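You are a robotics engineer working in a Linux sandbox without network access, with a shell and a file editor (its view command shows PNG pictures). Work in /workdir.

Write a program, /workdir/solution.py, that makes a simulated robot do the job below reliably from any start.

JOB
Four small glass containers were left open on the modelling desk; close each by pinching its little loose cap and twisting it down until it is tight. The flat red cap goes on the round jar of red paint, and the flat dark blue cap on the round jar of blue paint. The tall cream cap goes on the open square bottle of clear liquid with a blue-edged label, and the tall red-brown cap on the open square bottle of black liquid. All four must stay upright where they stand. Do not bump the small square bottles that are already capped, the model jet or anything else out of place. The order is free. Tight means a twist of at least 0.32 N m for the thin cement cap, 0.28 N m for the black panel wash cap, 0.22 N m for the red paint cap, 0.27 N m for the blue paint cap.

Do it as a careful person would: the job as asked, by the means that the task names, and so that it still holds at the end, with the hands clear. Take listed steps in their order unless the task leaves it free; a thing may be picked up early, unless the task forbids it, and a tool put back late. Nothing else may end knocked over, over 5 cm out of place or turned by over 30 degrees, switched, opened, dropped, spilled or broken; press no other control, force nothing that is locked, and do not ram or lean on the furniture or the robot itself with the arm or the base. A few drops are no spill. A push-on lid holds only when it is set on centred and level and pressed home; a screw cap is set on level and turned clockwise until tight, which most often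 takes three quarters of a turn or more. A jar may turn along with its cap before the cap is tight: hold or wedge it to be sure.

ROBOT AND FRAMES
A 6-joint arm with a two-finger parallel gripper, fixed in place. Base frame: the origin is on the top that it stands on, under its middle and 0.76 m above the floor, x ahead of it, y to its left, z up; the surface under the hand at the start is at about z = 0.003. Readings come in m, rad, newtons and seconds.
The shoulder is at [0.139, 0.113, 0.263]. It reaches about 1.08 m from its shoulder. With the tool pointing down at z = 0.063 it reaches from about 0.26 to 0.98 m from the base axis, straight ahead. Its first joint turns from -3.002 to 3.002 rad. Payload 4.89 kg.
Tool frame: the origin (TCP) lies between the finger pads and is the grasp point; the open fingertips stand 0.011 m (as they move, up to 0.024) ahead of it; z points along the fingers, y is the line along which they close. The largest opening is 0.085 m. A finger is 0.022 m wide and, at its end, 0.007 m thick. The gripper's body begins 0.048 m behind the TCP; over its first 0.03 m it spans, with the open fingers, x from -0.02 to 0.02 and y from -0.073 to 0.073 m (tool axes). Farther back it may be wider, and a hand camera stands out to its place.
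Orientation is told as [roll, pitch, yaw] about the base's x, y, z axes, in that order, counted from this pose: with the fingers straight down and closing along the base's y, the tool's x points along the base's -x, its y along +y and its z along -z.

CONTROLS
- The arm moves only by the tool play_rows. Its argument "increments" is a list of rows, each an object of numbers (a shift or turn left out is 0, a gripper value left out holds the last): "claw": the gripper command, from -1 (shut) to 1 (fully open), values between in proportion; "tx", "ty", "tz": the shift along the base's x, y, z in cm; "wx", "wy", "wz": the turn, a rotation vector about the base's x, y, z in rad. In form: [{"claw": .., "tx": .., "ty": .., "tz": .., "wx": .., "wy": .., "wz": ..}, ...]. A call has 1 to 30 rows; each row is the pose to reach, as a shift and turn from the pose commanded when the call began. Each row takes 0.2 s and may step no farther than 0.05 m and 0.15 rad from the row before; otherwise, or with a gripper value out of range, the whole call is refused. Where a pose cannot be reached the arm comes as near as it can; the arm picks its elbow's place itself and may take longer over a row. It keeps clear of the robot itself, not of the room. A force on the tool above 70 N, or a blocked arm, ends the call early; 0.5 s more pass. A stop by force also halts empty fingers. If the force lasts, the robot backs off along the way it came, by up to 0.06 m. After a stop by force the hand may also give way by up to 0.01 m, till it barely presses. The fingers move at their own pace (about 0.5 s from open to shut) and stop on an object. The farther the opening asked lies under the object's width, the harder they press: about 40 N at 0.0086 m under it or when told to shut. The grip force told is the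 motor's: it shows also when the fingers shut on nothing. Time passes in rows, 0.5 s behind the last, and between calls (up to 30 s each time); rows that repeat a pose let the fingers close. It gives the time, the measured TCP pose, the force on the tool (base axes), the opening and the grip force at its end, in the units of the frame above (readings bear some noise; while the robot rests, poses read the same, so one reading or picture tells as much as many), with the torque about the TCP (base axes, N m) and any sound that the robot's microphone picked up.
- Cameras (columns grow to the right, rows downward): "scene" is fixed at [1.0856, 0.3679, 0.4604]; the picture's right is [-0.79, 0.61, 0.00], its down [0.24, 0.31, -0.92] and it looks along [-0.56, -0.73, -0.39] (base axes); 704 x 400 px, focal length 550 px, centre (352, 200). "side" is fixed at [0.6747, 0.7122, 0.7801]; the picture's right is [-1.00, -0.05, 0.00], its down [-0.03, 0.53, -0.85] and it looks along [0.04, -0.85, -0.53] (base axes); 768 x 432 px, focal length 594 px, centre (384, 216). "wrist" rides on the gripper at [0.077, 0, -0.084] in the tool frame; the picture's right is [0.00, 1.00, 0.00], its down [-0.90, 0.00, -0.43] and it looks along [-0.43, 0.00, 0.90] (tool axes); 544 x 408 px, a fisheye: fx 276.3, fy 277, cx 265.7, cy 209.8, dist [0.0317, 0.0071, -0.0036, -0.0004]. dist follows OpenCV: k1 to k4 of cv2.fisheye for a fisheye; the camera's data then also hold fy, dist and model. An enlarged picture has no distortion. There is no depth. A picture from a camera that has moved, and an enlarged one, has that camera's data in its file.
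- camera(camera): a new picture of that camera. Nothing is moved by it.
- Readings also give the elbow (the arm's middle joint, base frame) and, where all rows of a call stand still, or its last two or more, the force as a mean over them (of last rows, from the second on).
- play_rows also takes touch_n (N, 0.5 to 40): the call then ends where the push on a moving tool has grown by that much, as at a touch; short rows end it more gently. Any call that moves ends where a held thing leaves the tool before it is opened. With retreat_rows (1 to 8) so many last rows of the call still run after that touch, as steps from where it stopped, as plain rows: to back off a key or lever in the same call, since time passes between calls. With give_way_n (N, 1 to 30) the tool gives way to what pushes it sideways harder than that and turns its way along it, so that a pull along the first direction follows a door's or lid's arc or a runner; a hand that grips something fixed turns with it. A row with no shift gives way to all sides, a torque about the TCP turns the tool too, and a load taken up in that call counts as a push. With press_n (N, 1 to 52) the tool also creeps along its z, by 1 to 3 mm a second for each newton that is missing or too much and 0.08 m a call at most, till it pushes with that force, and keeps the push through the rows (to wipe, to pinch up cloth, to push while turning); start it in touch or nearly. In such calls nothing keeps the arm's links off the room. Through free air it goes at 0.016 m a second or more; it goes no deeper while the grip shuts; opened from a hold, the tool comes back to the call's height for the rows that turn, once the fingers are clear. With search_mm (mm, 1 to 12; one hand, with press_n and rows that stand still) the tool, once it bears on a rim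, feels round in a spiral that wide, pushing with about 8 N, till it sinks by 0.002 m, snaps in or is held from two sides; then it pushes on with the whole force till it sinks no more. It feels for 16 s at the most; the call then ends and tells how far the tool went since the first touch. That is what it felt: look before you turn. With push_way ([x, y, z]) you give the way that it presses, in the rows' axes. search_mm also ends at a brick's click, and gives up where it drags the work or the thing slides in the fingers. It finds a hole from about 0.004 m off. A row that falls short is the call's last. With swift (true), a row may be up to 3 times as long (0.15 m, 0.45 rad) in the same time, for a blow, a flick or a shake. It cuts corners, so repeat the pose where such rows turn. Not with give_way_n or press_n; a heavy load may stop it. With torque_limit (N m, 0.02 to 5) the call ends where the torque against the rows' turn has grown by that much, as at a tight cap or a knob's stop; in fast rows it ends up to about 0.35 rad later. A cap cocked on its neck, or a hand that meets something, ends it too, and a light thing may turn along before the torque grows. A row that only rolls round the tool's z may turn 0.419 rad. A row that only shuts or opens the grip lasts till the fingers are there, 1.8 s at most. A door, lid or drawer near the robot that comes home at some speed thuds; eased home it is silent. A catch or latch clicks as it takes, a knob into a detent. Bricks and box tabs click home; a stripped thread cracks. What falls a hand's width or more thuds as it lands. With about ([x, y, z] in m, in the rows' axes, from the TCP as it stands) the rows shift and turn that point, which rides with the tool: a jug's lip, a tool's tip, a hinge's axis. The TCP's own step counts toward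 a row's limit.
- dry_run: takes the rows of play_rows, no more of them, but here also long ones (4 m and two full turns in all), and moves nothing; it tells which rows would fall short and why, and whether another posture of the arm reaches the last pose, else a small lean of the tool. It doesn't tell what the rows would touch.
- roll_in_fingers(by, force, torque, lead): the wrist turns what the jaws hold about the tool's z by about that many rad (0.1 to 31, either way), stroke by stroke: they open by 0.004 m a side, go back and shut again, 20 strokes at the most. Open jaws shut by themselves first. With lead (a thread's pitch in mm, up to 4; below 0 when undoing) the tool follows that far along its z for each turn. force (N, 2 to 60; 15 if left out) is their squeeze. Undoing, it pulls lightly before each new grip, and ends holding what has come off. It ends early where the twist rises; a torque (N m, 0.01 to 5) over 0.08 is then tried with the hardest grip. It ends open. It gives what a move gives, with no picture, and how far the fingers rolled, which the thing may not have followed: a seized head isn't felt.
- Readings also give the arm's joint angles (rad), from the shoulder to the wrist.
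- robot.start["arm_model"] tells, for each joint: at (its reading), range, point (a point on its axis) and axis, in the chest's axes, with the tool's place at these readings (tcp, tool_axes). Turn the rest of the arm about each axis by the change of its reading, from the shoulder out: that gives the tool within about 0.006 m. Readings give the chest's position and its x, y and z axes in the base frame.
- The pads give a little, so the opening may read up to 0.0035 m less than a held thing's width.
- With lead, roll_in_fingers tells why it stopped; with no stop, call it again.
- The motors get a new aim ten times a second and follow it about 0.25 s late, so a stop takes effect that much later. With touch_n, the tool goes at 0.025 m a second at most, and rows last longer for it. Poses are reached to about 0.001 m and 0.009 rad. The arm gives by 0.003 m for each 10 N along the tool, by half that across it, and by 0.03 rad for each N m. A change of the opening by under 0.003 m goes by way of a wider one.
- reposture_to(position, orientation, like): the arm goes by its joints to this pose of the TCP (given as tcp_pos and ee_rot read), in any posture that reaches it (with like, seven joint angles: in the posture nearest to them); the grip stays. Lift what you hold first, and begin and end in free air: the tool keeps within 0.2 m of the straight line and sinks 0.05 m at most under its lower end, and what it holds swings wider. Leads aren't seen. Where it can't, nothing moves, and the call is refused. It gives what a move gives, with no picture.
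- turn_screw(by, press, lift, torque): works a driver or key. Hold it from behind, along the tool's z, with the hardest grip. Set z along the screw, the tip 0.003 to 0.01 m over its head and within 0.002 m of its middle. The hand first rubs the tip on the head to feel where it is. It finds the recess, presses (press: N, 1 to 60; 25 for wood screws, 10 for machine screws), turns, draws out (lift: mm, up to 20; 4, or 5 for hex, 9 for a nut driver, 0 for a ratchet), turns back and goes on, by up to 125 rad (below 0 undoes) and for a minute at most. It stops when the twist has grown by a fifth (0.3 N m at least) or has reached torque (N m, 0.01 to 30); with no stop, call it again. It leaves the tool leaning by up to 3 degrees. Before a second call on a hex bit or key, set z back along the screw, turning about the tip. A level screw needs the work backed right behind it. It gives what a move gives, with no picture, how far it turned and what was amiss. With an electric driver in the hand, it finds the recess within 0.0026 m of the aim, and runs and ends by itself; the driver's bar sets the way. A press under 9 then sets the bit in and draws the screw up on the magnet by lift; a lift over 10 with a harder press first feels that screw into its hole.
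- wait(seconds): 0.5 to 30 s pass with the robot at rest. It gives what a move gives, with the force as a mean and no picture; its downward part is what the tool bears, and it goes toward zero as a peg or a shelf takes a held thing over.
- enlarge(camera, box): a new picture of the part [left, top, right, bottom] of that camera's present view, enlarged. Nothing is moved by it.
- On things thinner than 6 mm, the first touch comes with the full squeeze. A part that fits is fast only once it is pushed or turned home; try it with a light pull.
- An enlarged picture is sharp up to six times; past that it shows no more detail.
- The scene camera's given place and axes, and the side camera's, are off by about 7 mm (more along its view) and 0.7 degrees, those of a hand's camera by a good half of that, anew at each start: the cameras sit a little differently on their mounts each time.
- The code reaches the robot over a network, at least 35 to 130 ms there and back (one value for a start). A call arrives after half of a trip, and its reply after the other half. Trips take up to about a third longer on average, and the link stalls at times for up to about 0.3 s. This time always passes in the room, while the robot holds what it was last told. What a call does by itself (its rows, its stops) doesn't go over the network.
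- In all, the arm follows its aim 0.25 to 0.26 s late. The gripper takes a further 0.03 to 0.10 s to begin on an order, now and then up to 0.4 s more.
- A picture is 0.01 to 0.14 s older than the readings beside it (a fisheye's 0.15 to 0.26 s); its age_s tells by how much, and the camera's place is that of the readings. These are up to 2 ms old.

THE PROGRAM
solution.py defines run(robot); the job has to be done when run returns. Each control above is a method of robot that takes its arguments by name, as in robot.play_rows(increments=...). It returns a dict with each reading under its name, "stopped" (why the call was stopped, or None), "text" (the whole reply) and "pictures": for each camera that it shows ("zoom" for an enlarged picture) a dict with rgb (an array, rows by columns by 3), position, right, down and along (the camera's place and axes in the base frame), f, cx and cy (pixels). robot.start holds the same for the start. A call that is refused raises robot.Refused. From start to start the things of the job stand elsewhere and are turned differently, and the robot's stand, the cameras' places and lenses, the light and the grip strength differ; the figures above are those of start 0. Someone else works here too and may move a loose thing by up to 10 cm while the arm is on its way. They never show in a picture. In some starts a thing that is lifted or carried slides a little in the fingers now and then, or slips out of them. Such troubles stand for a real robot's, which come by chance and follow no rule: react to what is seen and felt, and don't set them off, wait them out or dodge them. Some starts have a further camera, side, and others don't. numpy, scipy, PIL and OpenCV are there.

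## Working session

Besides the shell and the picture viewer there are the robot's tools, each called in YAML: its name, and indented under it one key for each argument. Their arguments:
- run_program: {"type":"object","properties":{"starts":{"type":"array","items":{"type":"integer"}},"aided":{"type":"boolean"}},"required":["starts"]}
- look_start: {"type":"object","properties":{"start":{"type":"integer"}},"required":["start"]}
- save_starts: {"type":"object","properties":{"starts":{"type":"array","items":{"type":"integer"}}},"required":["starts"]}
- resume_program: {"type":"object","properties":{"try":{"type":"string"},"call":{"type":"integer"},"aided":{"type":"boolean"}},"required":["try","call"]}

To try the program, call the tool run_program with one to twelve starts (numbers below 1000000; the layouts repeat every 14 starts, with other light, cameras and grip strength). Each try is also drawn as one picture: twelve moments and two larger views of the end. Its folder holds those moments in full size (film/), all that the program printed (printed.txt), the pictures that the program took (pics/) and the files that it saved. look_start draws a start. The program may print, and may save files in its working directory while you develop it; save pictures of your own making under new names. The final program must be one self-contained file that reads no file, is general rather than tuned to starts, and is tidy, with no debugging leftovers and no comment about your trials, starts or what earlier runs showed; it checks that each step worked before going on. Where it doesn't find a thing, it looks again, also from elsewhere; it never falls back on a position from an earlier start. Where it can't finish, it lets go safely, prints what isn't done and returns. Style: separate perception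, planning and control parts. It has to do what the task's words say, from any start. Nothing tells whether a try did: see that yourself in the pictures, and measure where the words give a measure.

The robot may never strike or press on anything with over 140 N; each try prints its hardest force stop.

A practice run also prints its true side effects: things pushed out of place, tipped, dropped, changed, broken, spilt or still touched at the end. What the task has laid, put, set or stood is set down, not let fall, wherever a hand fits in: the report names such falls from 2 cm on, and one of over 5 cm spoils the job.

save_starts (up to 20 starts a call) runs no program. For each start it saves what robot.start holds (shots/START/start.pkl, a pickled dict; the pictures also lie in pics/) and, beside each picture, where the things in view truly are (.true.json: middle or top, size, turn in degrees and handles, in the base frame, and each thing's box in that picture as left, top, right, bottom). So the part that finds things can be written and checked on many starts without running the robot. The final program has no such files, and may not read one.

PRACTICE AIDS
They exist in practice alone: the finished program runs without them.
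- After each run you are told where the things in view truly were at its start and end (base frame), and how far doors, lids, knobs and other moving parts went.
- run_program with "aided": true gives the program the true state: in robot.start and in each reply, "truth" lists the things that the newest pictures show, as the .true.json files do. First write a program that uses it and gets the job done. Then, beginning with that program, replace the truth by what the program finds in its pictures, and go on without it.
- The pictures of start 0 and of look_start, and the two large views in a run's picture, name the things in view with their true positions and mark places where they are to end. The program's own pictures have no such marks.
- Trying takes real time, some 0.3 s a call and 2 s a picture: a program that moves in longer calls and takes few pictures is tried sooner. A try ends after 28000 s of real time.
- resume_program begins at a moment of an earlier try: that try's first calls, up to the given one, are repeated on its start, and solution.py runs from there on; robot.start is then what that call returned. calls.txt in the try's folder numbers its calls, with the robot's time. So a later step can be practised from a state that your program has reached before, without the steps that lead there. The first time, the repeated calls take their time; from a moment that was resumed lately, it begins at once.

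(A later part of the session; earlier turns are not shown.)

```bash
cd /workdir && cat parts/p6_planning.py
```

```text
# ======================================================================================
# Planning: clearance, routes and the poses to look and to work from
# ======================================================================================

WIDE_BERTH = 0.035
WRIST_BALLS = 15
GAZE = unit([-0.18, 0.0, 1.0])
POSTURE_SCALE = np.array([1, 1, 1, 0.26, 0.26, 0.08])


class Obstacles:
    """What the arm has to keep clear of: the lamp, the wall, and the clutter as points or as all that is under a ceiling."""

    def __init__(self, linkage, lamp, wall, clutter=None, ceiling=0.0):
        self.linkage = linkage
        self.lamp = cKDTree(placed(lamp_surface(), lamp)[0])
        self.wall = wall
        self.clutter = None if clutter is None else cKDTree(clutter[:, :3])
        self.ceiling = ceiling

    def _to_clutter(self, centres):
        if self.clutter is None:
            return centres[..., 2] - self.ceiling
        return np.minimum(self.clutter.query(centres, distance_upper_bound=0.09)[0], centres[..., 2])

    def _room(self, position, axes, last):
        """The room from the lamp, the wall and the end of the reach, and from the clutter for the balls from the wrist to the last."""
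        centres, radii, slack = self.linkage.balls(position, axes)
        distances = np.minimum(self.lamp.query(centres, distance_upper_bound=0.13)[0], centres @ self.wall[:3] + self.wall[3])
        low = slice(-len(HAND_BALLS) - WRIST_BALLS, last)
        distances[..., low] = np.minimum(distances[..., low], self._to_clutter(centres[..., low, :]))
        return np.minimum((np.minimum(distances, 0.13) - radii).min(-1), 2 * slack)

    def of_arm(self, position, axes):
        """The room that the arm has, leaving aside how near the hand is to the clutter."""
        return self._room(position, axes, -len(HAND_BALLS))

    def of_posture(self, postures):
        return self._room(*self.linkage.pose(postures), None)


def along_route(corners, count):
    """So many postures on each leg between the corners, and the length of each step."""
    legs = np.diff(corners, axis=-2)
    postures = corners[..., :-1, None, :] + np.linspace(0, 1, count + 1)[1:, None] * legs[..., None, :]
    lengths = np.linalg.norm(legs * POSTURE_SCALE, axis=-1) / count
    return postures.reshape(corners.shape[:-2] + (-1, 6)), np.repeat(lengths, count, axis=-1)


def plan_route(obstacles, start, goal):
    """Corners of a short route that gives everything a wide berth, or None if there is no free one."""
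    ends = obstacles.of_posture(np.array([start, goal]))

    def tightest(corners):
        return obstacles.of_posture(along_route(corners, 60)[0]).min()

    def costs(routes):
        postures, lengths = along_route(routes, 14)
        lack = np.maximum(WIDE_BERTH - obstacles.of_posture(postures), 0) / WIDE_BERTH
        return (lengths * (1 + 40 * lack ** 2 + 200 * lack ** 6)).sum(-1)

    route = np.array([start, goal])
    if tightest(route) >= min(WIDE_BERTH, ends.min()) - 0.002:
        return route
    chance = np.random.default_rng(0)
    spread = np.array([0.12, 0.12, 0.06, 0.15, 0.15, 0.6]) * [[0], [0.6], [1], [0.6], [0]]
    routes = start + np.array([0, 0.1, 0.5, 0.9, 1])[None, :, None] * (goal - start)
    for effort in range(3):
        for scale in np.geomspace(1.0, 0.08, 10 + 6 * effort):
            parents = routes[chance.integers(len(routes), size=70 * (effort + 1))]
            changed = chance.random(parents.shape) < max(scale, 0.4)
            routes = np.concatenate([routes, parents + scale * spread * changed * chance.normal(size=parents.shape)])
            routes[:, 1:-1, 5] = routes[:, 1:-1, 5].clip(-obstacles.linkage.roll_limit, obstacles.linkage.roll_limit)
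            routes = routes[np.argsort(costs(routes))[:6]]
        if tightest(routes[0]) >= min(WIDE_BERTH / 2, ends.min()) - 0.003:
            break
    return routes[0] if tightest(routes[0]) >= min(0.004, ends.min() - 0.004) else None


def plan_view(obstacles, lens, target, distance, yaw, pitch, berth):
    """The free posture that shows the target to the hand's camera most nearly as asked, or None."""
    leans = np.arange(-0.48, 0.5, 0.12)
    changes = np.array(list(itertools.product(np.radians(np.arange(-180, 180, 15)), leans, leans, (0, 0.03, 0.06, 0.1))))
    changes = changes[np.argsort(abs(changes) @ [1, 3, 3.1, 15], kind="stable")]
    for batch in np.array_split(changes, 40):
        axes = tool_axes(yaw + batch[:, 0], pitch + batch[:, 1], batch[:, 2])
        ahead = lens + (distance + batch[:, 3:]) * GAZE
        postures = obstacles.linkage.posture(target - (axes @ ahead[..., None])[..., 0], axes)
        free = (abs(postures[:, 5]) < obstacles.linkage.roll_limit) & (obstacles.of_posture(postures) >= berth)
        if free.any():
            return postures[free][0]
    return None


YAW_STEP = np.radians(5)
YAWS = np.arange(72) * YAW_STEP
PITCHES = np.radians(np.arange(-28, 29, 4))
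SWEEPS = np.radians([25, 40, 60, 90, 130])
AMPLE_ROOM, LEAST_ROOM = 0.012, 0.0015
FINGER_GAP, PRESS_OPENING, PRESS_SWEEP = 0.008, 0.012, np.radians(20)


@dataclass(frozen=True)
class Grip:
    """The hand's pitch and opening, the point of the tool that is to lie on the work, and how awkward that is."""
    pitch: float
    opening: float
    hold: np.ndarray
    cost: float


@dataclass(frozen=True)
class Stance:
    """A grip, the yaw it starts from, how far it may turn clockwise from there, and how cramped all that is."""
    grip: Grip
    yaw: float
    sweep: float
    cost: float

    def pose(self, place, turned=0.0):
        axes = tool_axes(self.yaw - turned, self.grip.pitch)
        return place - axes @ self.grip.hold, axes


def pinches(cap):
    """The grips with the pads on the cap's side and their corners above its foot; they hold the middle of that foot."""
    for pitch, depth, aside in itertools.product(PITCHES, (0.015, 0.009), (0.0, 0.003)):
        up = tool_axes(0.0, pitch)[2]
        tips = max(cap.height - depth, 0.003 + 0.011 * abs(up[0]))
        contact = cap.height - tips - aside * abs(up[0])
        if contact > 0.006:
            hold = tip_ahead(2 * cap.radius) * UP - tips * up + [aside * np.sign(pitch), 0, 0]
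            yield Grip(pitch, 2 * cap.radius + FINGER_GAP, hold, 0.6 * abs(pitch) + 0.001 / contact + 20 * aside)


def fingertip_grips():
    """The nearly shut hand, upright or leaning on an edge; these hold the middle of what the fingertips bear on."""
    for pitch in PITCHES[abs(PITCHES) < 0.3]:
        edge = -0.010 * np.sign(pitch)
        yield Grip(pitch, PRESS_OPENING, np.array([edge, 0.0, tip_ahead(PRESS_OPENING)]), 0.6 * abs(pitch) + 10 * abs(edge))


def within_reach(points, place, ground):
    """Those of the points above the ground that a hand could come near while it works at this place."""
    away = np.linalg.norm(points[:, :2] - place[:2], axis=1)
    lowest = np.maximum(place[2] - 0.012 + 0.3 * np.maximum(away - 0.045, 0), ground + 0.007)
    points = points[(away < 0.17) & (points[:, 2] > lowest)]
    points = points[np.argsort(points[:, 3], kind="stable")]
    return points[np.unique(np.floor(points[:, :3] / 0.002), axis=0, return_index=True)[1]]


def cheapest(stances):
    return min(filter(None, stances), key=lambda stance: stance.cost, default=None)


def best_stance(obstacles, points, place, grip, sweeps=(0.0,), rises=(0.0,)):
    """The roomiest stance for a grip that may turn by one of the sweeps and rise by each of the rises, or None."""
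    axes = tool_axes(YAWS, grip.pitch)
    positions, boxes = place - axes @ grip.hold, hand_boxes(grip.opening)
    rooms = np.minimum(obstacles.of_arm(positions, axes) - 0.004, AMPLE_ROOM)
    rooms[abs(obstacles.linkage.posture(positions, axes)[:, 5]) > obstacles.linkage.roll_limit] = 0
    for k, rise in itertools.product(np.flatnonzero(rooms > LEAST_ROOM), rises):
        rooms[k] = min(rooms[k], hand_clearance(points, positions[k] + rise * UP, axes[k], boxes))
    stances = []
    for sweep in sweeps:
        swept = np.min([np.roll(rooms, k) for k in range(round(sweep / YAW_STEP) + 1)], axis=0)
        k = np.argmax(swept + 0.05 * ndimage.gaussian_filter1d(swept, 3, mode="wrap"))
        if swept[k] > LEAST_ROOM:
            stances.append(Stance(grip, YAWS[k], sweep, grip.cost + 0.004 / swept[k] + (0.25 / sweep if sweep else 0)))
    return cheapest(stances)


def turning_stances(obstacles, points, job, foot, grips):
    """For each grip, the best stance to screw a cap onto the container whose foot is here, or None."""
    near = within_reach(points, job.seat(foot), foot[2])
    return [best_stance(obstacles, near, job.seat(foot), grip, SWEEPS, (0.0, 0.016)) for grip in grips]


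def plan_pick(obstacles, points, cap_foot, turnings):
    """The stance to pick a cap up in such that its grip also suits one of the turning stances, or None."""
    near = within_reach(points, cap_foot, cap_foot[2])
    picks = [(best_stance(obstacles, near, cap_foot, turning.grip), turning) for turning in turnings if turning]
    return cheapest(replace(pick, cost=pick.cost + turning.cost - pick.grip.cost) for pick, turning in picks if pick)


def plan_press(obstacles, points, top):
    """The stance in which the fingertips bear on the top of a cap and turn it, or None."""
    near = within_reach(points, top, -np.inf)
    return cheapest(best_stance(obstacles, near, top, grip, (PRESS_SWEEP,)) for grip in fingertip_grips())
```

```bash
cd /workdir && cat parts/p7_arm.py
```

```text
# ======================================================================================
# Control: the arm, the fingers and the hand's camera
# ======================================================================================

JOINT_GIVE = np.array([0.27, 0.27, 0.27, 0.53, 0.53, 0.53]) * 1e-3
TOOL_GIVE = np.array([0.16e-3, 0.16e-3, 0.32e-3])
TOOL_TILT = 0.028
THREAD_LEAD = 0.0042 / (2 * np.pi)


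class Setback(Exception):
    """A step did not work out."""


class Arm:
    """Drives the robot in absolute poses and keeps its latest readings."""

    def __init__(self, robot):
        self.robot = robot
        self.linkage = Linkage(robot.start)
        self.opening = FULL_OPENING
        self._read(robot.start)

    def _read(self, reply):
        self.position = np.array(reply["tcp_pos"], float)
        self.axes = Rotation.from_euler("xyz", reply["ee_rot"]).as_matrix() @ FINGERS_DOWN
        self.force = np.array(reply["force"], float)
        self.width = reply["width"]
        return reply.get("stopped")

    def _play(self, steps, rest=1, **options):
        """Plays rows of (shift, turn), the last one repeated, and tells why they stopped, if they did."""
        claw = float(np.clip(2 * self.opening / FULL_OPENING - 1, -1, 1))
        rows = [dict(zip(("tx", "ty", "tz", "wx", "wy", "wz"), map(float, np.r_[100 * step[:3], step[3:]])), claw=claw)
                for step in list(steps) + [steps[-1]] * rest]
        return self._read(self.robot.play_rows(increments=rows, **options))

    def _ramp(self, step, count, **options):
        return self._play(np.linspace(0, 1, count + 1)[1:, None] * step, **options)

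    def _error(self, position, axes):
        return np.r_[position - self.position, turn_between(self.axes, axes)]

    def _follow(self, positions, axes, pace, **options):
        """Goes through closely spaced poses, by no more than pace in a row, and tells why it stopped, if it did."""
        while len(positions):
            steps = np.c_[positions - self.position, Rotation.from_matrix(axes @ self.axes.T).as_rotvec()]
            rows = [np.zeros(6)]
            for done, step in enumerate(steps, 1):
                following = steps[done] - rows[-1] if done < len(steps) else np.full(6, np.inf)
                if np.linalg.norm(following[:3]) > pace or np.linalg.norm(following[3:]) > 0.14:
                    rows.append(step)
                    if len(rows) > 26 or np.linalg.norm(step[3:]) > 2.6:
                        break
            stopped = self._play(rows[1:], **options)
            if stopped:
                return stopped
            positions, axes = positions[done:], axes[done:]
        return None

    def _line(self, position, axes):
        steps = np.linspace(0, 1, 151)[1:, None] * self._error(position, axes)
        return self.position + steps[:, :3], turn(steps[:, 3:]) @ self.axes

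    def follow(self, positions, axes, pace=0.04):
        """Goes through poses that ought to be free."""
        stopped = self._follow(positions, axes, pace)
        if stopped:
            raise Setback(f"a move was cut short ({stopped})")

    def move(self, position, axes, pace=0.02):
        self.follow(*self._line(position, axes), pace)

    def lift_off(self, height):
        """Rises from whatever the fingertips bear on; parting from it may end a call early."""
        goal = self.position + height * UP, self.axes
        if self._follow(*self._line(*goal), 0.003):
            self.move(*goal)

    def feel_toward(self, position, axes, pace):
        """Goes straight toward a pose, and tells whether it touched something on the way."""
        return bool(self._follow(*self._line(position, axes), pace, touch_n=4))

    def posture(self):
        return self.linkage.posture(self.position, self.axes)

    def travel(self, route):
        self.follow(*self.linkage.pose(along_route(route, 300)[0]))

    def settle(self, position, axes):
        """Takes out what is left of the error in the pose."""
        for _ in range(4):
            error = self._error(position, axes)
            if np.linalg.norm(error[:2]) < 0.0004 and abs(error[2]) < 0.0008 and np.linalg.norm(error[3:]) < 0.007:
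                break
            self.move(self.position + 0.8 * error[:3], turn(0.8 * error[3:]) @ self.axes)

    def set_opening(self, opening):
        self.opening = opening
        self._play([np.zeros(6)])

    def _flex(self, position, axes, pivot):
        """How far the tool shifts and turns for each newton that pushes it up at the pivot."""
        load = np.r_[UP, np.cross(pivot - position, UP)]
        jacobian = self.linkage.jacobian(position, axes)
        return jacobian @ (JOINT_GIVE * (load @ jacobian)) + np.r_[axes @ (TOOL_GIVE * axes[2]), TOOL_TILT * load[3:]]

    def press(self, force, pivot):
        """Bears straight down on the pivot, leaning against the arm's flex so that nothing is dragged."""
        for _ in range(6):
            missing = force - self.force[2]
            if abs(missing) < 1.5 and np.linalg.norm(self.force[:2]) < 2.5:
                break
            step = -self._flex(self.position, self.axes, pivot) * (missing * 0.85 if missing > 10 else missing)
            step[:2] += 0.18e-3 * self.force[:2]
            if self._ramp(step, int(abs(missing) / 8) + 1, rest=3):
                break

    def relieve(self, pivot):
        """Takes the load off the pivot."""
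        for _ in range(3):
            if self.force[2] < 3:
                break
            self._ramp(self._flex(self.position, self.axes, pivot) * self.force[2], int(self.force[2] / 12) + 1, rest=2)

    def feel_for_hole(self):
        """Feels round on a rim till what the hand holds sinks in."""
        self._play([np.zeros(6)], rest=4, press_n=10, search_mm=4, push_way=[0.0, 0.0, -1.0])

    def twist(self, pivot, angle, pace, torque):
        """Screws clockwise round the upright through the pivot, keeping its load; tells whether the torque stopped it."""
        load, steps = self.force[2], []
        bent = load * self._flex(self.position, self.axes, pivot)
        for turned in np.linspace(0, angle, int(np.ceil(abs(angle) / pace)) + 1)[1:]:
            spin = turn(-turned * UP)
            position = pivot + spin @ (self.position - pivot) - THREAD_LEAD * turned * UP
            bend = load * self._flex(position, spin @ self.axes, pivot)
            steps.append(np.r_[position - self.position - bend[:3] + bent[:3], turn_between(turn(-bent[3:]), turn(-bend[3:]) @ spin)])
        stopped = self._play(steps, rest=2, torque_limit=torque)
        return "torque" in (stopped or "")


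class Eye:
    """Takes pictures with the hand's camera, corrected for the way it is mounted."""

    def __init__(self, arm):
        self.arm = arm
        self.correction = np.zeros(6)
        self.in_tool = View(arm.robot.start["pictures"]["wrist"])
        self.in_tool.position = arm.axes.T @ (self.in_tool.position - arm.position)
        self.in_tool.axes = arm.axes.T @ self.in_tool.axes

    def view_of(self, picture, with_hand=False):
        arm = self.arm
        return View(picture, None if with_hand else (arm.position, arm.axes, np.clip(arm.width, 0, FULL_OPENING))).remount(self.correction)

    def wide(self):
        return self.view_of(self.arm.robot.camera(camera="wrist")["pictures"]["wrist"])

    def close(self, target, half, with_hand=False):
        """An enlarged view of what lies within half of the target."""
        local = self.arm.axes.T @ (target - self.arm.position)
        reach = self.in_tool.focal * half / np.linalg.norm(local - self.in_tool.position)
        box = np.clip(self.in_tool.project(local) + [-reach, reach], 0, self.in_tool.size).ravel()
        return self.view_of(self.arm.robot.enlarge(camera="wrist", box=[int(side) for side in box])["pictures"]["zoom"], with_hand)

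    def all_round(self, pictures=None):
        """Views from every camera; in those of the fixed ones the arm is left out."""
        robot, arm = self.arm.robot, self.arm
        pictures = pictures or {name: robot.camera(camera=name)["pictures"][name] for name in robot.start["pictures"]}
        centres, radii, _ = arm.linkage.balls(arm.position, arm.axes)
        fingers = arm.position + [(0, side * (arm.width / 2 + 0.012), z) for side in (-1, 1) for z in (0, -0.03, -0.06)] @ arm.axes.T
        return [self.view_of(picture) if name == "wrist" else View(picture).hide(np.vstack([centres, fingers]), np.r_[radii, [0.022] * 6])
                for name, picture in pictures.items()]
```

```bash
cd /workdir && cat parts/p8_task.py
```

```text
# ======================================================================================
# The task: looking round, and closing one container after the other
# ======================================================================================

TALLEST_CLUTTER = 0.19
HOVER = 0.07
SEATING_PRESS, PINCH_PRESS, FINGERTIP_PRESS = 10.0, 23.0, 63.0
SEAT_TORQUE = 0.08
ATTEMPTS = 4


class Scout:
    """Moves the hand's camera about, and keeps what is known of the desk."""

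    def __init__(self, arm):
        self.arm, self.eye = arm, Eye(arm)
        self.places = {}
        self.mat = self.lamp = self.wall = self.obstacles = None
        self.views = self.cloud = self.white = None

    def points(self, *left_out):
        """The clutter and the things of the job, but for these."""
        return np.vstack([self.cloud] + [hull_of(kind, foot) for kind, foot in self.places.items() if kind not in left_out])

    def note(self, kind, foot):
        """Keeps where a thing stands, or with None that it stands nowhere."""
        self.places.pop(kind, None)
        if foot is not None:
            self.places[kind] = foot
        self._map()

    def _map(self):
        points = self.points()
        self.obstacles = Obstacles(self.arm.linkage, self.lamp, self.wall, points[points[:, 2] > self.mat[2] + 0.008])

    def _map_roughly(self, ceiling):
        self.wall = wall_behind(self.lamp)[0]
        self.obstacles = Obstacles(self.arm.linkage, self.lamp, self.wall, ceiling=ceiling)

    def reach(self, posture):
        """Goes to a posture, if it is one and there is a free way; tells whether it did."""
        route = None if posture is None else plan_route(self.obstacles, self.arm.posture(), posture)
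        if route is not None:
            self.arm.travel(route)
        return route is not None

    def face(self, target, distance, yaw, pitch, berth):
        return self.reach(plan_view(self.obstacles, self.eye.in_tool.position, target, distance, yaw, pitch, berth))

    def find_room(self):
        """Finds the mat and the lamp, and returns the hand's views of the lamp."""
        arm = self.arm
        views = self.eye.all_round(arm.robot.start["pictures"])
        for _ in range(4):
            mat = find_mat(views, 0.0)
            self.lamp = mat and find_lamp(views, *mat)
            if self.lamp is not None:
                break
            arm.feel_toward(arm.position + 0.04 * UP, arm.axes, 0.005)
            views += self.eye.all_round()
        else:
            raise Setback("the mat and the lamp can't be made out")
        self.mat, lamp_views = mat[0], []
        arm.set_opening(0.02)
        for swing in (-0.3, 0.5):
            toward = unit(at_height(self.lamp, 0.0) - self.mat)
            self._map_roughly(min(TALLEST_CLUTTER, arm.position[2] - 0.05))
            if self.face(self.mat + 0.32 * toward + 0.24 * UP, 0.42, np.arctan2(toward[1], toward[0]) + swing, -0.9, 0.05):
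                lamp_views.append(self.eye.wide())
                better = find_lamp(views + lamp_views, *mat)
                self.lamp = self.lamp if better is None else better
        return lamp_views

    def _raster(self, across, along):
        """Views from above, at spots that count from the mat's middle toward the wall and along it, away from the lamp."""
        yaw, views = self.lamp[2], []
        away = heading(yaw) * np.sign(heading(yaw) @ (self.mat - at_height(self.lamp, 0.0)))
        for row, depth in enumerate(across):
            for step in along[::1 - 2 * (row % 2)]:
                target = self.mat + step * away - depth * heading(yaw + np.pi / 2)
                if self.face(target, 0.37, yaw + np.pi * (row % 2 - 0.5), (0.27, 0.09)[len(views) % 2], 0.03):
                    views.append(self.eye.wide())
        if len(views) < 8:
            raise Setback("the desk can't be looked over")
        return views

    def survey(self):
        """Looks the desk over: gauges the camera's mount, and maps the lamp, the wall and the clutter."""
        lamp_views = self.find_room()
        self._map_roughly(TALLEST_CLUTTER)
        self.views = self._raster((-0.06, 0.07, 0.20, 0.33), np.arange(-0.15, 0.31, 0.075))
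        self.eye.correction = find_mount(self.views)[0]
        for view in self.views + lamp_views:
            view.remount(self.eye.correction)
        if lamp_views:
            self.lamp = refine_lamp(lamp_views, self.lamp)
        self.cloud = tidied(edge_cloud(self.views, 220, 0.22, 0.002, 2))
        self.wall = find_wall(self.cloud, wall_behind(self.lamp)[0])
        self.mat = at_height(self.mat, np.median(self.cloud[abs(self.cloud[:, 2]) < 0.015, 2]))
        self.white = white_of(self.views)
        self._map()

    def _round(self, target, distance, take):
        """What take gives with the camera on three sides of the target."""
        yaws = np.arctan2(target[1], target[0]) - 0.25 + np.array([-2.1, 0.0, 2.1]) * (1 if self.arm.posture()[5] > 0 else -1)
        return [take() for yaw in yaws if self.face(target, distance, yaw, 0.0, 0.02)]

    def _spots(self, kind):
        """Spots worth a close look: where the thing was, what wide views round there show, and what the whole desk shows."""
        middle = self.mat - 0.1 * self.wall[:3]
        spots = [self.places[kind]] if kind in self.places else likely_spots(self.views, self.white, kind, middle, 0.42)
        yield from spots
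        if spots:
            last = at_height(spots[0], self.mat[2])
            yield from likely_spots(self._round(last, 0.3, self.eye.wide), self.white, kind, last, 0.18)
        self.views = self._raster((0.38, 0.26, 0.14, 0.02, -0.10), np.arange(-0.25, 0.36, 0.12))
        yield from likely_spots(self.views, self.white, kind, middle, 0.5)

    def locate(self, kind):
        """Finds a thing, makes sure of it from close by, and returns where its foot is."""
        missed = []
        for spot in self._spots(kind):
            target = spot + kind.rings[0][0] * UP
            views = self._round(target, 0.2, lambda: self.eye.close(target, 0.07))
            foot, match = fit_in_space(views, kind, spot) if len(views) > 1 else (spot, 0.0)
            if match > 0.4 and tint_mismatch(views, self.white, kind, foot) < 1.7:
                for vacated in [foot] + [old for old in missed[:1] if np.linalg.norm(old - foot) < 0.12]:
                    self.cloud = self.cloud[~belongs_to(self.cloud, kind, vacated)]
                self.note(kind, foot)
                return foot
            missed.append(spot)
        self.note(kind, None)
        raise Setback(f"the {kind.name} can't be found")

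    def confirm(self, kind, within):
        """Where a thing is: by one close look from here if that shows it so near to its known place, or else by a search."""
        foot = self.places[kind]
        seen, match = fit_on_level([self.eye.close(foot + kind.rings[0][0] * UP, 0.045)], kind, foot)
        return seen if match > 0.25 and np.linalg.norm(seen - foot) < within else self.locate(kind)


class Capper:
    """Picks a cap up, sets it on its container, screws it down and tightens it."""

    def __init__(self, arm, scout):
        self.arm, self.scout = arm, scout
        self.carried = None
        self.source = None
        self.low = False

    def _is_on(self, job):
        cap, container = self.scout.places.get(job.cap), self.scout.places.get(job.container)
        return cap is not None and container is not None and np.linalg.norm((cap - container)[:2]) < 0.006 \
            and 0 < cap[2] - container[2] < job.container.height - 0.002

    def _turnings(self, job, grips):
        scout = self.scout
        return turning_stances(scout.obstacles, scout.points(job.cap, job.container), job, scout.places[job.container], grips)

    def pick_stance(self, job):
        scout = self.scout
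        return plan_pick(scout.obstacles, scout.points(job.cap), scout.places[job.cap], self._turnings(job, pinches(job.cap)))

    def _go_to(self, position, axes):
        if np.linalg.norm(self.arm.position - position) > 0.002 and not self.scout.reach(self.arm.linkage.posture(position, axes)):
            raise Setback("there is no free way")
        self.arm.settle(position, axes)

    def _hover(self, stance, place, kind=None):
        """Goes to stand off from a place, and makes sure that the thing there has not been moved."""
        if stance is None:
            raise Setback("there is no room for the hand")
        position, axes = stance.pose(place)
        position = position - HOVER * axes[:, 2]
        self._go_to(position, axes)
        if kind:
            before = self.scout.places[kind]
            if np.linalg.norm(self.scout.confirm(kind, 0.002) - before) > 0.002:
                raise Setback(f"the {kind.name} has been moved")
            self._go_to(position, axes)

    def _descend(self, stance, place):
        self.low = True
        if self.arm.feel_toward(*stance.pose(place), 0.005):
            raise Setback("the hand met something on its way down")
        self.arm.settle(*stance.pose(place))

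    def _touch_down(self, stance, place):
        """Sinks till what the hand holds rests on something, no lower than the place; returns where the held point is."""
        if not self.arm.feel_toward(*stance.pose(place), 0.0015):
            raise Setback("there was nothing to bear on")
        return self._held_point(stance)

    def _held_point(self, stance):
        return self.arm.position + self.arm.axes @ stance.grip.hold

    def _rise(self):
        if self.low:
            self.arm.move(self.arm.position - HOVER * self.arm.axes[:, 2], self.arm.axes)
            self.low = False

    def _pinching(self, cap):
        return abs(self.arm.width - 2 * cap.radius) < 0.003

    def _pinch(self, cap):
        self.arm.set_opening(0.0)
        if not self._pinching(cap):
            self.arm.set_opening(2 * cap.radius + FINGER_GAP)
            raise Setback(f"the fingers did not close on the {cap.name}")

    def _pick(self, job):
        arm, foot = self.arm, self.scout.places[job.cap]
        stance = self.pick_stance(job)
        arm.set_opening(2 * job.cap.radius + FINGER_GAP)
        self._hover(stance, foot, job.cap)
        self._descend(stance, foot)
        self._pinch(job.cap)
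        self.carried = replace(stance.grip, hold=arm.axes.T @ (foot - arm.position) * [1, 0, 1])
        self.source = stance, foot
        self.scout.note(job.cap, None)
        self._rise()

    def _set_on(self, job):
        """Lowers the carried cap over the neck, and returns the stance that it is held in."""
        arm, foot = self.arm, self.scout.places[job.container]
        stance, = self._turnings(job, [self.carried])
        rim = foot + job.container.height * UP
        self._hover(stance, rim, job.container)
        if not self._pinching(job.cap):
            raise Setback(f"the {job.cap.name} has slipped out")
        self._descend(stance, rim + 0.006 * UP)
        try:
            touched = self._touch_down(stance, job.seat(foot) - 0.004 * UP)
            over_neck = max(touched[2] - 0.0028, rim[2] - 0.0022)
            arm.press(SEATING_PRESS, touched)
            if self._held_point(stance)[2] > over_neck:
                arm.feel_for_hole()
            if self._held_point(stance)[2] > over_neck:
                raise Setback(f"the {job.cap.name} does not go over the neck")
        except Setback:
            arm.lift_off(0.012)
            raise
        self.carried = None
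        self._track(job, stance)
        return stance

    def _track(self, job, stance):
        """Notes where the pinched cap and the container under it are, and returns how far the cap is above its seat."""
        cap, places = self._held_point(stance), self.scout.places
        places[job.cap], places[job.container] = cap, at_height(cap, places[job.container][2])
        return cap[2] - job.seat(places[job.container])[2]

    def _take_hold(self, job):
        """Pinches a cap that is on its container already."""
        stance, foot = cheapest(self._turnings(job, pinches(job.cap))), self.scout.places[job.cap]
        self.arm.set_opening(2 * job.cap.radius + FINGER_GAP)
        self._hover(stance, foot, job.cap)
        self._descend(stance, foot)
        self._pinch(job.cap)
        return stance

    def _screw_down(self, job, stance):
        """Twists the pinched cap, stroke by stroke, till it is seated."""
        arm, stalls = self.arm, 0
        for _ in range(int(4.5 * np.pi / stance.sweep) + 1):
            arm.press(PINCH_PRESS, self._held_point(stance))
            stalls += arm.twist(self._held_point(stance), stance.sweep, 0.14, SEAT_TORQUE)
            gap = self._track(job, stance)
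            foot = self.scout.places[job.cap]
            arm.relieve(foot)
            arm.set_opening(stance.grip.opening)
            if stalls and gap < 0.001 or stalls > 1:
                break
            turned = np.clip(-turn_between(stance.pose(foot)[1], arm.axes)[2], 0, np.pi)
            arm.follow(*stance.pose(foot, np.linspace(turned, 0, 150)))
            arm.settle(*stance.pose(foot))
            self._pinch(job.cap)
        else:
            arm.set_opening(stance.grip.opening)
        self.scout.note(job.cap, foot)
        self._rise()
        if self.scout.locate(job.cap)[2] > job.seat(self.scout.places[job.container])[2] + 0.0022:
            raise Setback(f"the {job.cap.name} does not screw down")

    def _tighten(self, job):
        """Pins the container to the desk through its cap, so that it can't turn along, and twists till the torque is felt."""
        arm, scout = self.arm, self.scout
        foot = scout.places[job.cap]
        stance = plan_press(scout.obstacles, scout.points(job.cap, job.container), foot + job.cap.height * UP)
        arm.set_opening(PRESS_OPENING)
        for torque in [1.35 * job.torque] + [job.torque + 0.015] * 4:
            top = scout.places[job.cap] + job.cap.height * UP
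            self._hover(stance, top)
            self._descend(stance, top + 0.005 * UP)
            pivot = self._touch_down(stance, top - 0.005 * UP)
            arm.press(FINGERTIP_PRESS, pivot)
            tight = arm.twist(pivot, stance.sweep, 0.12, torque)
            arm.relieve(pivot)
            arm.lift_off(0.005)
            self._rise()
            scout.note(job.cap, scout.confirm(job.cap, 0.008))
            if np.linalg.norm(scout.places[job.cap] - foot) > 0.015:
                raise Setback(f"the {job.container.name} is not where it stood")
            if tight:
                return
        raise Setback(f"the {job.container.name} turns along with its cap")

    def _recover(self, job):
        """Gets clear after a setback; a cap that is still carried stays in the hand."""
        arm = self.arm
        if self.carried and not self._pinching(job.cap):
            self.carried = None
            self.scout.note(job.cap, at_height(arm.position, self.scout.mat[2]))
        if self.low and not self.carried:
            arm.relieve(arm.position)
            if arm.opening == 0:
                arm.set_opening(2 * job.cap.radius + FINGER_GAP)
            arm.lift_off(0.002)
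        self._rise()

    def put_back(self, job):
        """Sets a cap that is still carried down where it was taken from."""
        if self.carried:
            stance, foot = self.source
            self._hover(stance, foot)
            self.low = True
            self.arm.feel_toward(*stance.pose(foot + 0.004 * UP), 0.005)
            self.arm.feel_toward(*stance.pose(foot - 0.004 * UP), 0.0015)
            self.arm.set_opening(stance.grip.opening)
            self.carried = None
            self.scout.note(job.cap, foot)
            self._rise()

    def close(self, job):
        """Does a job, starting again after setbacks; returns None, or what stood in the way."""
        for attempt in range(ATTEMPTS):
            try:
                if attempt > 1:
                    self.put_back(job)
                for kind in (job.cap, job.container):
                    fresh = kind in self.scout.places and not attempt
                    if not (fresh or self._is_on(job) and kind is job.container or self.carried and kind is job.cap):
                        self.scout.locate(kind)
                if not (self.carried or self._is_on(job)):
                    self._pick(job)
                self._screw_down(job, self._set_on(job) if self.carried else self._take_hold(job))
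                self._tighten(job)
                return None
            except Setback as setback:
                trouble = str(setback)
                print(f"{job.container.name}: {trouble}")
                self._recover(job)
        self.put_back(job)
        return trouble


def run(robot):
    arm = Arm(robot)
    scout = Scout(arm)
    capper = Capper(arm, scout)
    left = dict.fromkeys(JOBS, "not reached")
    try:
        scout.survey()
        for kind in [job.cap for job in JOBS] + [job.container for job in JOBS]:
            with suppress(Setback):
                scout.locate(kind)
        stances = {job: capper.pick_stance(job) for job in JOBS if {job.cap, job.container} <= scout.places.keys()}
        for job in sorted(JOBS, key=lambda job: -stances[job].cost if stances.get(job) else 0):
            left[job] = capper.close(job)
        scout.face(scout.mat, 0.37, scout.lamp[2], 0.0, 0.03)
    except (Setback, robot.Refused) as trouble:
        print(f"Giving up: {trouble}")
    for job, trouble in left.items():
        print(f"{job.container.name}: " + (f"not done ({trouble})" if trouble else "closed and tight"))
```

```bash
cd /workdir && cat parts/p4_things.py
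```

```text
# ======================================================================================
# Perception of the things of the job: round outlines at known heights, told apart by colour
# ======================================================================================


@dataclass(frozen=True)
class Kind:
    """A thing's size, its round edges as (height, radius), and the tints of its middle and its rim."""
    name: str
    radius: float
    shoulder: float
    height: float
    rings: tuple
    tints: tuple


@dataclass(frozen=True)
class Job:
    """A cap and its container, how far the tight cap reaches down over the neck, and the twist that makes it tight."""
    cap: Kind
    container: Kind
    overlap: float
    torque: float

    def seat(self, foot):
        """Where the foot of the tight cap lies when the container's foot is here."""
        return foot + (self.container.height - self.overlap) * UP


FLAT_CAP, TALL_CAP = (0.0155, 0.013, 0.013), (0.0135, 0.026, 0.026)
JAR, BOTTLE = (0.016, 0.033, 0.042), (0.026, 0.036, 0.050)
JAR_RINGS = ((0.0293, 0.0156), (0.0303, 0.0122))
JOBS = (
    Job(Kind("red paint cap", *FLAT_CAP, ((0.0128, 0.0155),), ((0.68, 0.10, -0.75), (0.68, 0.15, -0.75))),
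        Kind("red paint jar", *JAR, JAR_RINGS, ((0.12, -0.34, -0.42), (0.63, 0.00, -0.95))), 0.009, 0.22),
    Job(Kind("blue paint cap", *FLAT_CAP, ((0.0118, 0.0155),), ((-0.20, 0.34, -0.85), (-0.22, 0.38, -0.85))),
        Kind("blue paint jar", *JAR, JAR_RINGS, ((0.10, -0.32, -0.44), (-0.11, 0.24, -0.87))), 0.009, 0.27),
    Job(Kind("black panel wash cap", *TALL_CAP, ((0.0263, 0.0135),), ((0.36, -0.01, -0.90), (0.32, 0.07, -0.85))),
        Kind("black panel wash", *BOTTLE, ((0.0281, 0.0167), (0.0341, 0.0096)),
             ((0.01, 0.00, -1.80), (0.00, -0.02, -1.15))), 0.010, 0.28),
    Job(Kind("thin cement cap", *TALL_CAP, ((0.0271, 0.0135),), ((0.07, -0.18, -0.06), (0.07, -0.18, -0.06))),
        Kind("thin cement", *BOTTLE, ((0.0271, 0.0167),), ((-0.04, -0.03, -0.35), (-0.07, -0.03, -0.46))), 0.010, 0.32))


def level_grid(middle, half, cell):
    steps = np.arange(-int(half / cell), int(half / cell) + 1) * cell
    return middle + np.stack(np.meshgrid(steps, steps, [0.0]), -1)[:, :, 0]


def seen_from_above(view, points):
    """The pixels of the points, and whether the view shows them steeply from above."""
    pixels, toward = view.project(points), view.position - points
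    steep = toward[..., 2] ** 2 > (0.25 if view.dist is None else 0.5) * dot(toward, toward)
    return pixels, view.inside(pixels, 2) & steep & (sample(view.clear.astype(np.float32), pixels) > 0.99)


def edge_field(view, grid):
    """The view's edges on a level grid as two maps of their doubled direction, and a map of where it sees the grid."""
    pixels, seen = seen_from_above(view, grid)
    image = np.log(sample(cv2.GaussianBlur(view.rgb.astype(np.float32), (0, 0), 0.6), pixels) + 20)
    dx, dy = cv2.Sobel(image, -1, 1, 0, scale=1 / 8), cv2.Sobel(image, -1, 0, 1, scale=1 / 8)
    strength = np.sqrt((dx * dx + dy * dy).sum(-1))
    weight = seen / (strength * (strength + 0.03) + 1e-9)
    return np.dstack([(dx * dx - dy * dy).sum(-1) * weight, (2 * dx * dy).sum(-1) * weight, seen]).astype(np.float32)


def ring_match(field, radius):
    """At each cell, how well the edges follow a ring of this radius (in cells) around it."""
    x, y = np.meshgrid(*[np.arange(-int(radius) - 3, int(radius) + 4)] * 2)
    ring = np.exp(-0.5 * ((np.hypot(x, y) - radius) / 0.8) ** 2)
    ring, angle = ring / ring.sum(), 2 * np.arctan2(y, x)
    cosine, sine, seen = (cv2.filter2D(field[..., k], -1, ring * part, borderType=cv2.BORDER_CONSTANT)
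                          for k, part in enumerate((np.cos(angle), np.sin(angle), 1.0)))
    return (cosine + sine) / np.hypot(seen, 0.7)


def white_of(views):
    """The colour that the white paper has in this light."""
    colours = np.vstack([view.rgb[view.clear][::7] for view in views]).astype(float)
    colours = colours[(colours.max(1) < 245) & (colours.min(1) > 0.6 * colours.max(1))]
    return np.median(colours[colours.sum(1) > np.percentile(colours.sum(1), 65)], axis=0)


def tint(views, white, points):
    """Redness, blueness and lightness, against white, of what the views show at the points."""
    tints = []
    for view in views:
        pixels, seen = seen_from_above(view, points)
        if seen.mean() > 0.6:
            red, green, blue = np.log((np.median(sample(view.rgb, pixels[seen]), axis=0) + 8) / (white + 8))
            tints.append((red - green, blue - green, green))
    return np.median(tints, axis=0) if tints else np.full(3, np.inf)


def tint_mismatch(views, white, kind, foot):
    """By how many tolerances the colours of a thing standing here would differ from those of its kind."""
    height, radius = kind.rings[0]
    rounds = [circle(foot + height * UP, share * radius, 24)[0] for share in (0.25, 0.5, 0.87)]
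    seen = [tint(views, white, np.vstack(rounds[:2])), tint(views, white, rounds[2])]
    tolerances = np.array([(0.05, 0.05, 0.30), (0.12, 0.12, 0.35)]) + [0.4, 0.4, 0.25] * np.abs(kind.tints)
    return (abs(np.subtract(seen, kind.tints)) / tolerances).max()


def outline_match(views, rings, middle, half, cell):
    """For feet on a level grid, how well the views show these rings above them."""
    return np.mean([ring_match(sum(edge_field(view, level_grid(middle + height * UP, half, cell)) for view in views), radius / cell)
                    for height, radius in rings], axis=0)


def likely_spots(views, white, kind, middle, half):
    """The spots where wide views may show a thing of this kind, the likeliest first."""
    match = outline_match(views, kind.rings[:1], middle, half, 0.0013)
    peaks = (match == ndimage.maximum_filter(match, 13)) & (match > 0.08)
    strongest = np.argsort(-match[peaks])[:60]
    spots = level_grid(middle, half, 0.0013)[peaks][strongest]
    mismatch = np.array([tint_mismatch(views, white, kind, spot) for spot in spots])
    worth = match[peaks][strongest] * np.exp(-0.5 * mismatch ** 2)
    return [spots[k] for k in np.argsort(-worth)[:3] if worth[k] > 0.04]


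def vertex(below, peak, above):
    """Where the parabola through three evenly spaced values peaks, in steps from the middle one."""
    return float(np.clip(0.5 * (above - below) / max(2 * peak - above - below, 1e-9), -1, 1))


def fit_on_level(views, kind, near):
    """The foot, as high as the given one, at which a thing of this kind fits close views best, and how well."""
    cell, margin = 0.0003, 55
    match = outline_match(views, kind.rings, near, 0.03, cell)[margin:-margin, margin:-margin]
    row, column = np.add(np.unravel_index(match[1:-1, 1:-1].argmax(), np.subtract(match.shape, 2)), 1)
    cells = np.array([column + vertex(*match[row, column - 1:column + 2]), row + vertex(*match[row - 1:row + 2, column])])
    return near + np.r_[(cells - len(match) // 2) * cell, 0], match[row, column]


def fit_in_space(views, kind, near):
    """The foot at which a thing of this kind fits close views from several sides best, and how well."""
    step = 0.0012
    fits = [fit_on_level(views, kind, near + k * step * UP) for k in range(-7, 8)]
    best = 1 + np.argmax([match for _, match in fits[1:-1]])
    return fit_on_level(views, kind, fits[best][0] + step * vertex(*[match for _, match in fits[best - 1:best + 2]]) * UP)


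def belongs_to(points, kind, foot):
    """Which of the points lie on a thing of this kind that stands here."""
    return (np.linalg.norm(points[:, :2] - foot[:2], axis=1) < kind.radius + 0.007) & (points[:, 2] < foot[2] + kind.height + 0.007)


def hull_of(kind, foot):
    """Points (x, y, z, doubt) round a thing of this kind that stands here."""
    rounds = [(kind.shoulder / 2, kind.radius), (kind.shoulder, kind.radius), (kind.height, 0.013)]
    return np.pad(np.vstack([circle(foot + height * UP, radius, 48)[0] for height, radius in rounds]), ((0, 0), (0, 1)))
```

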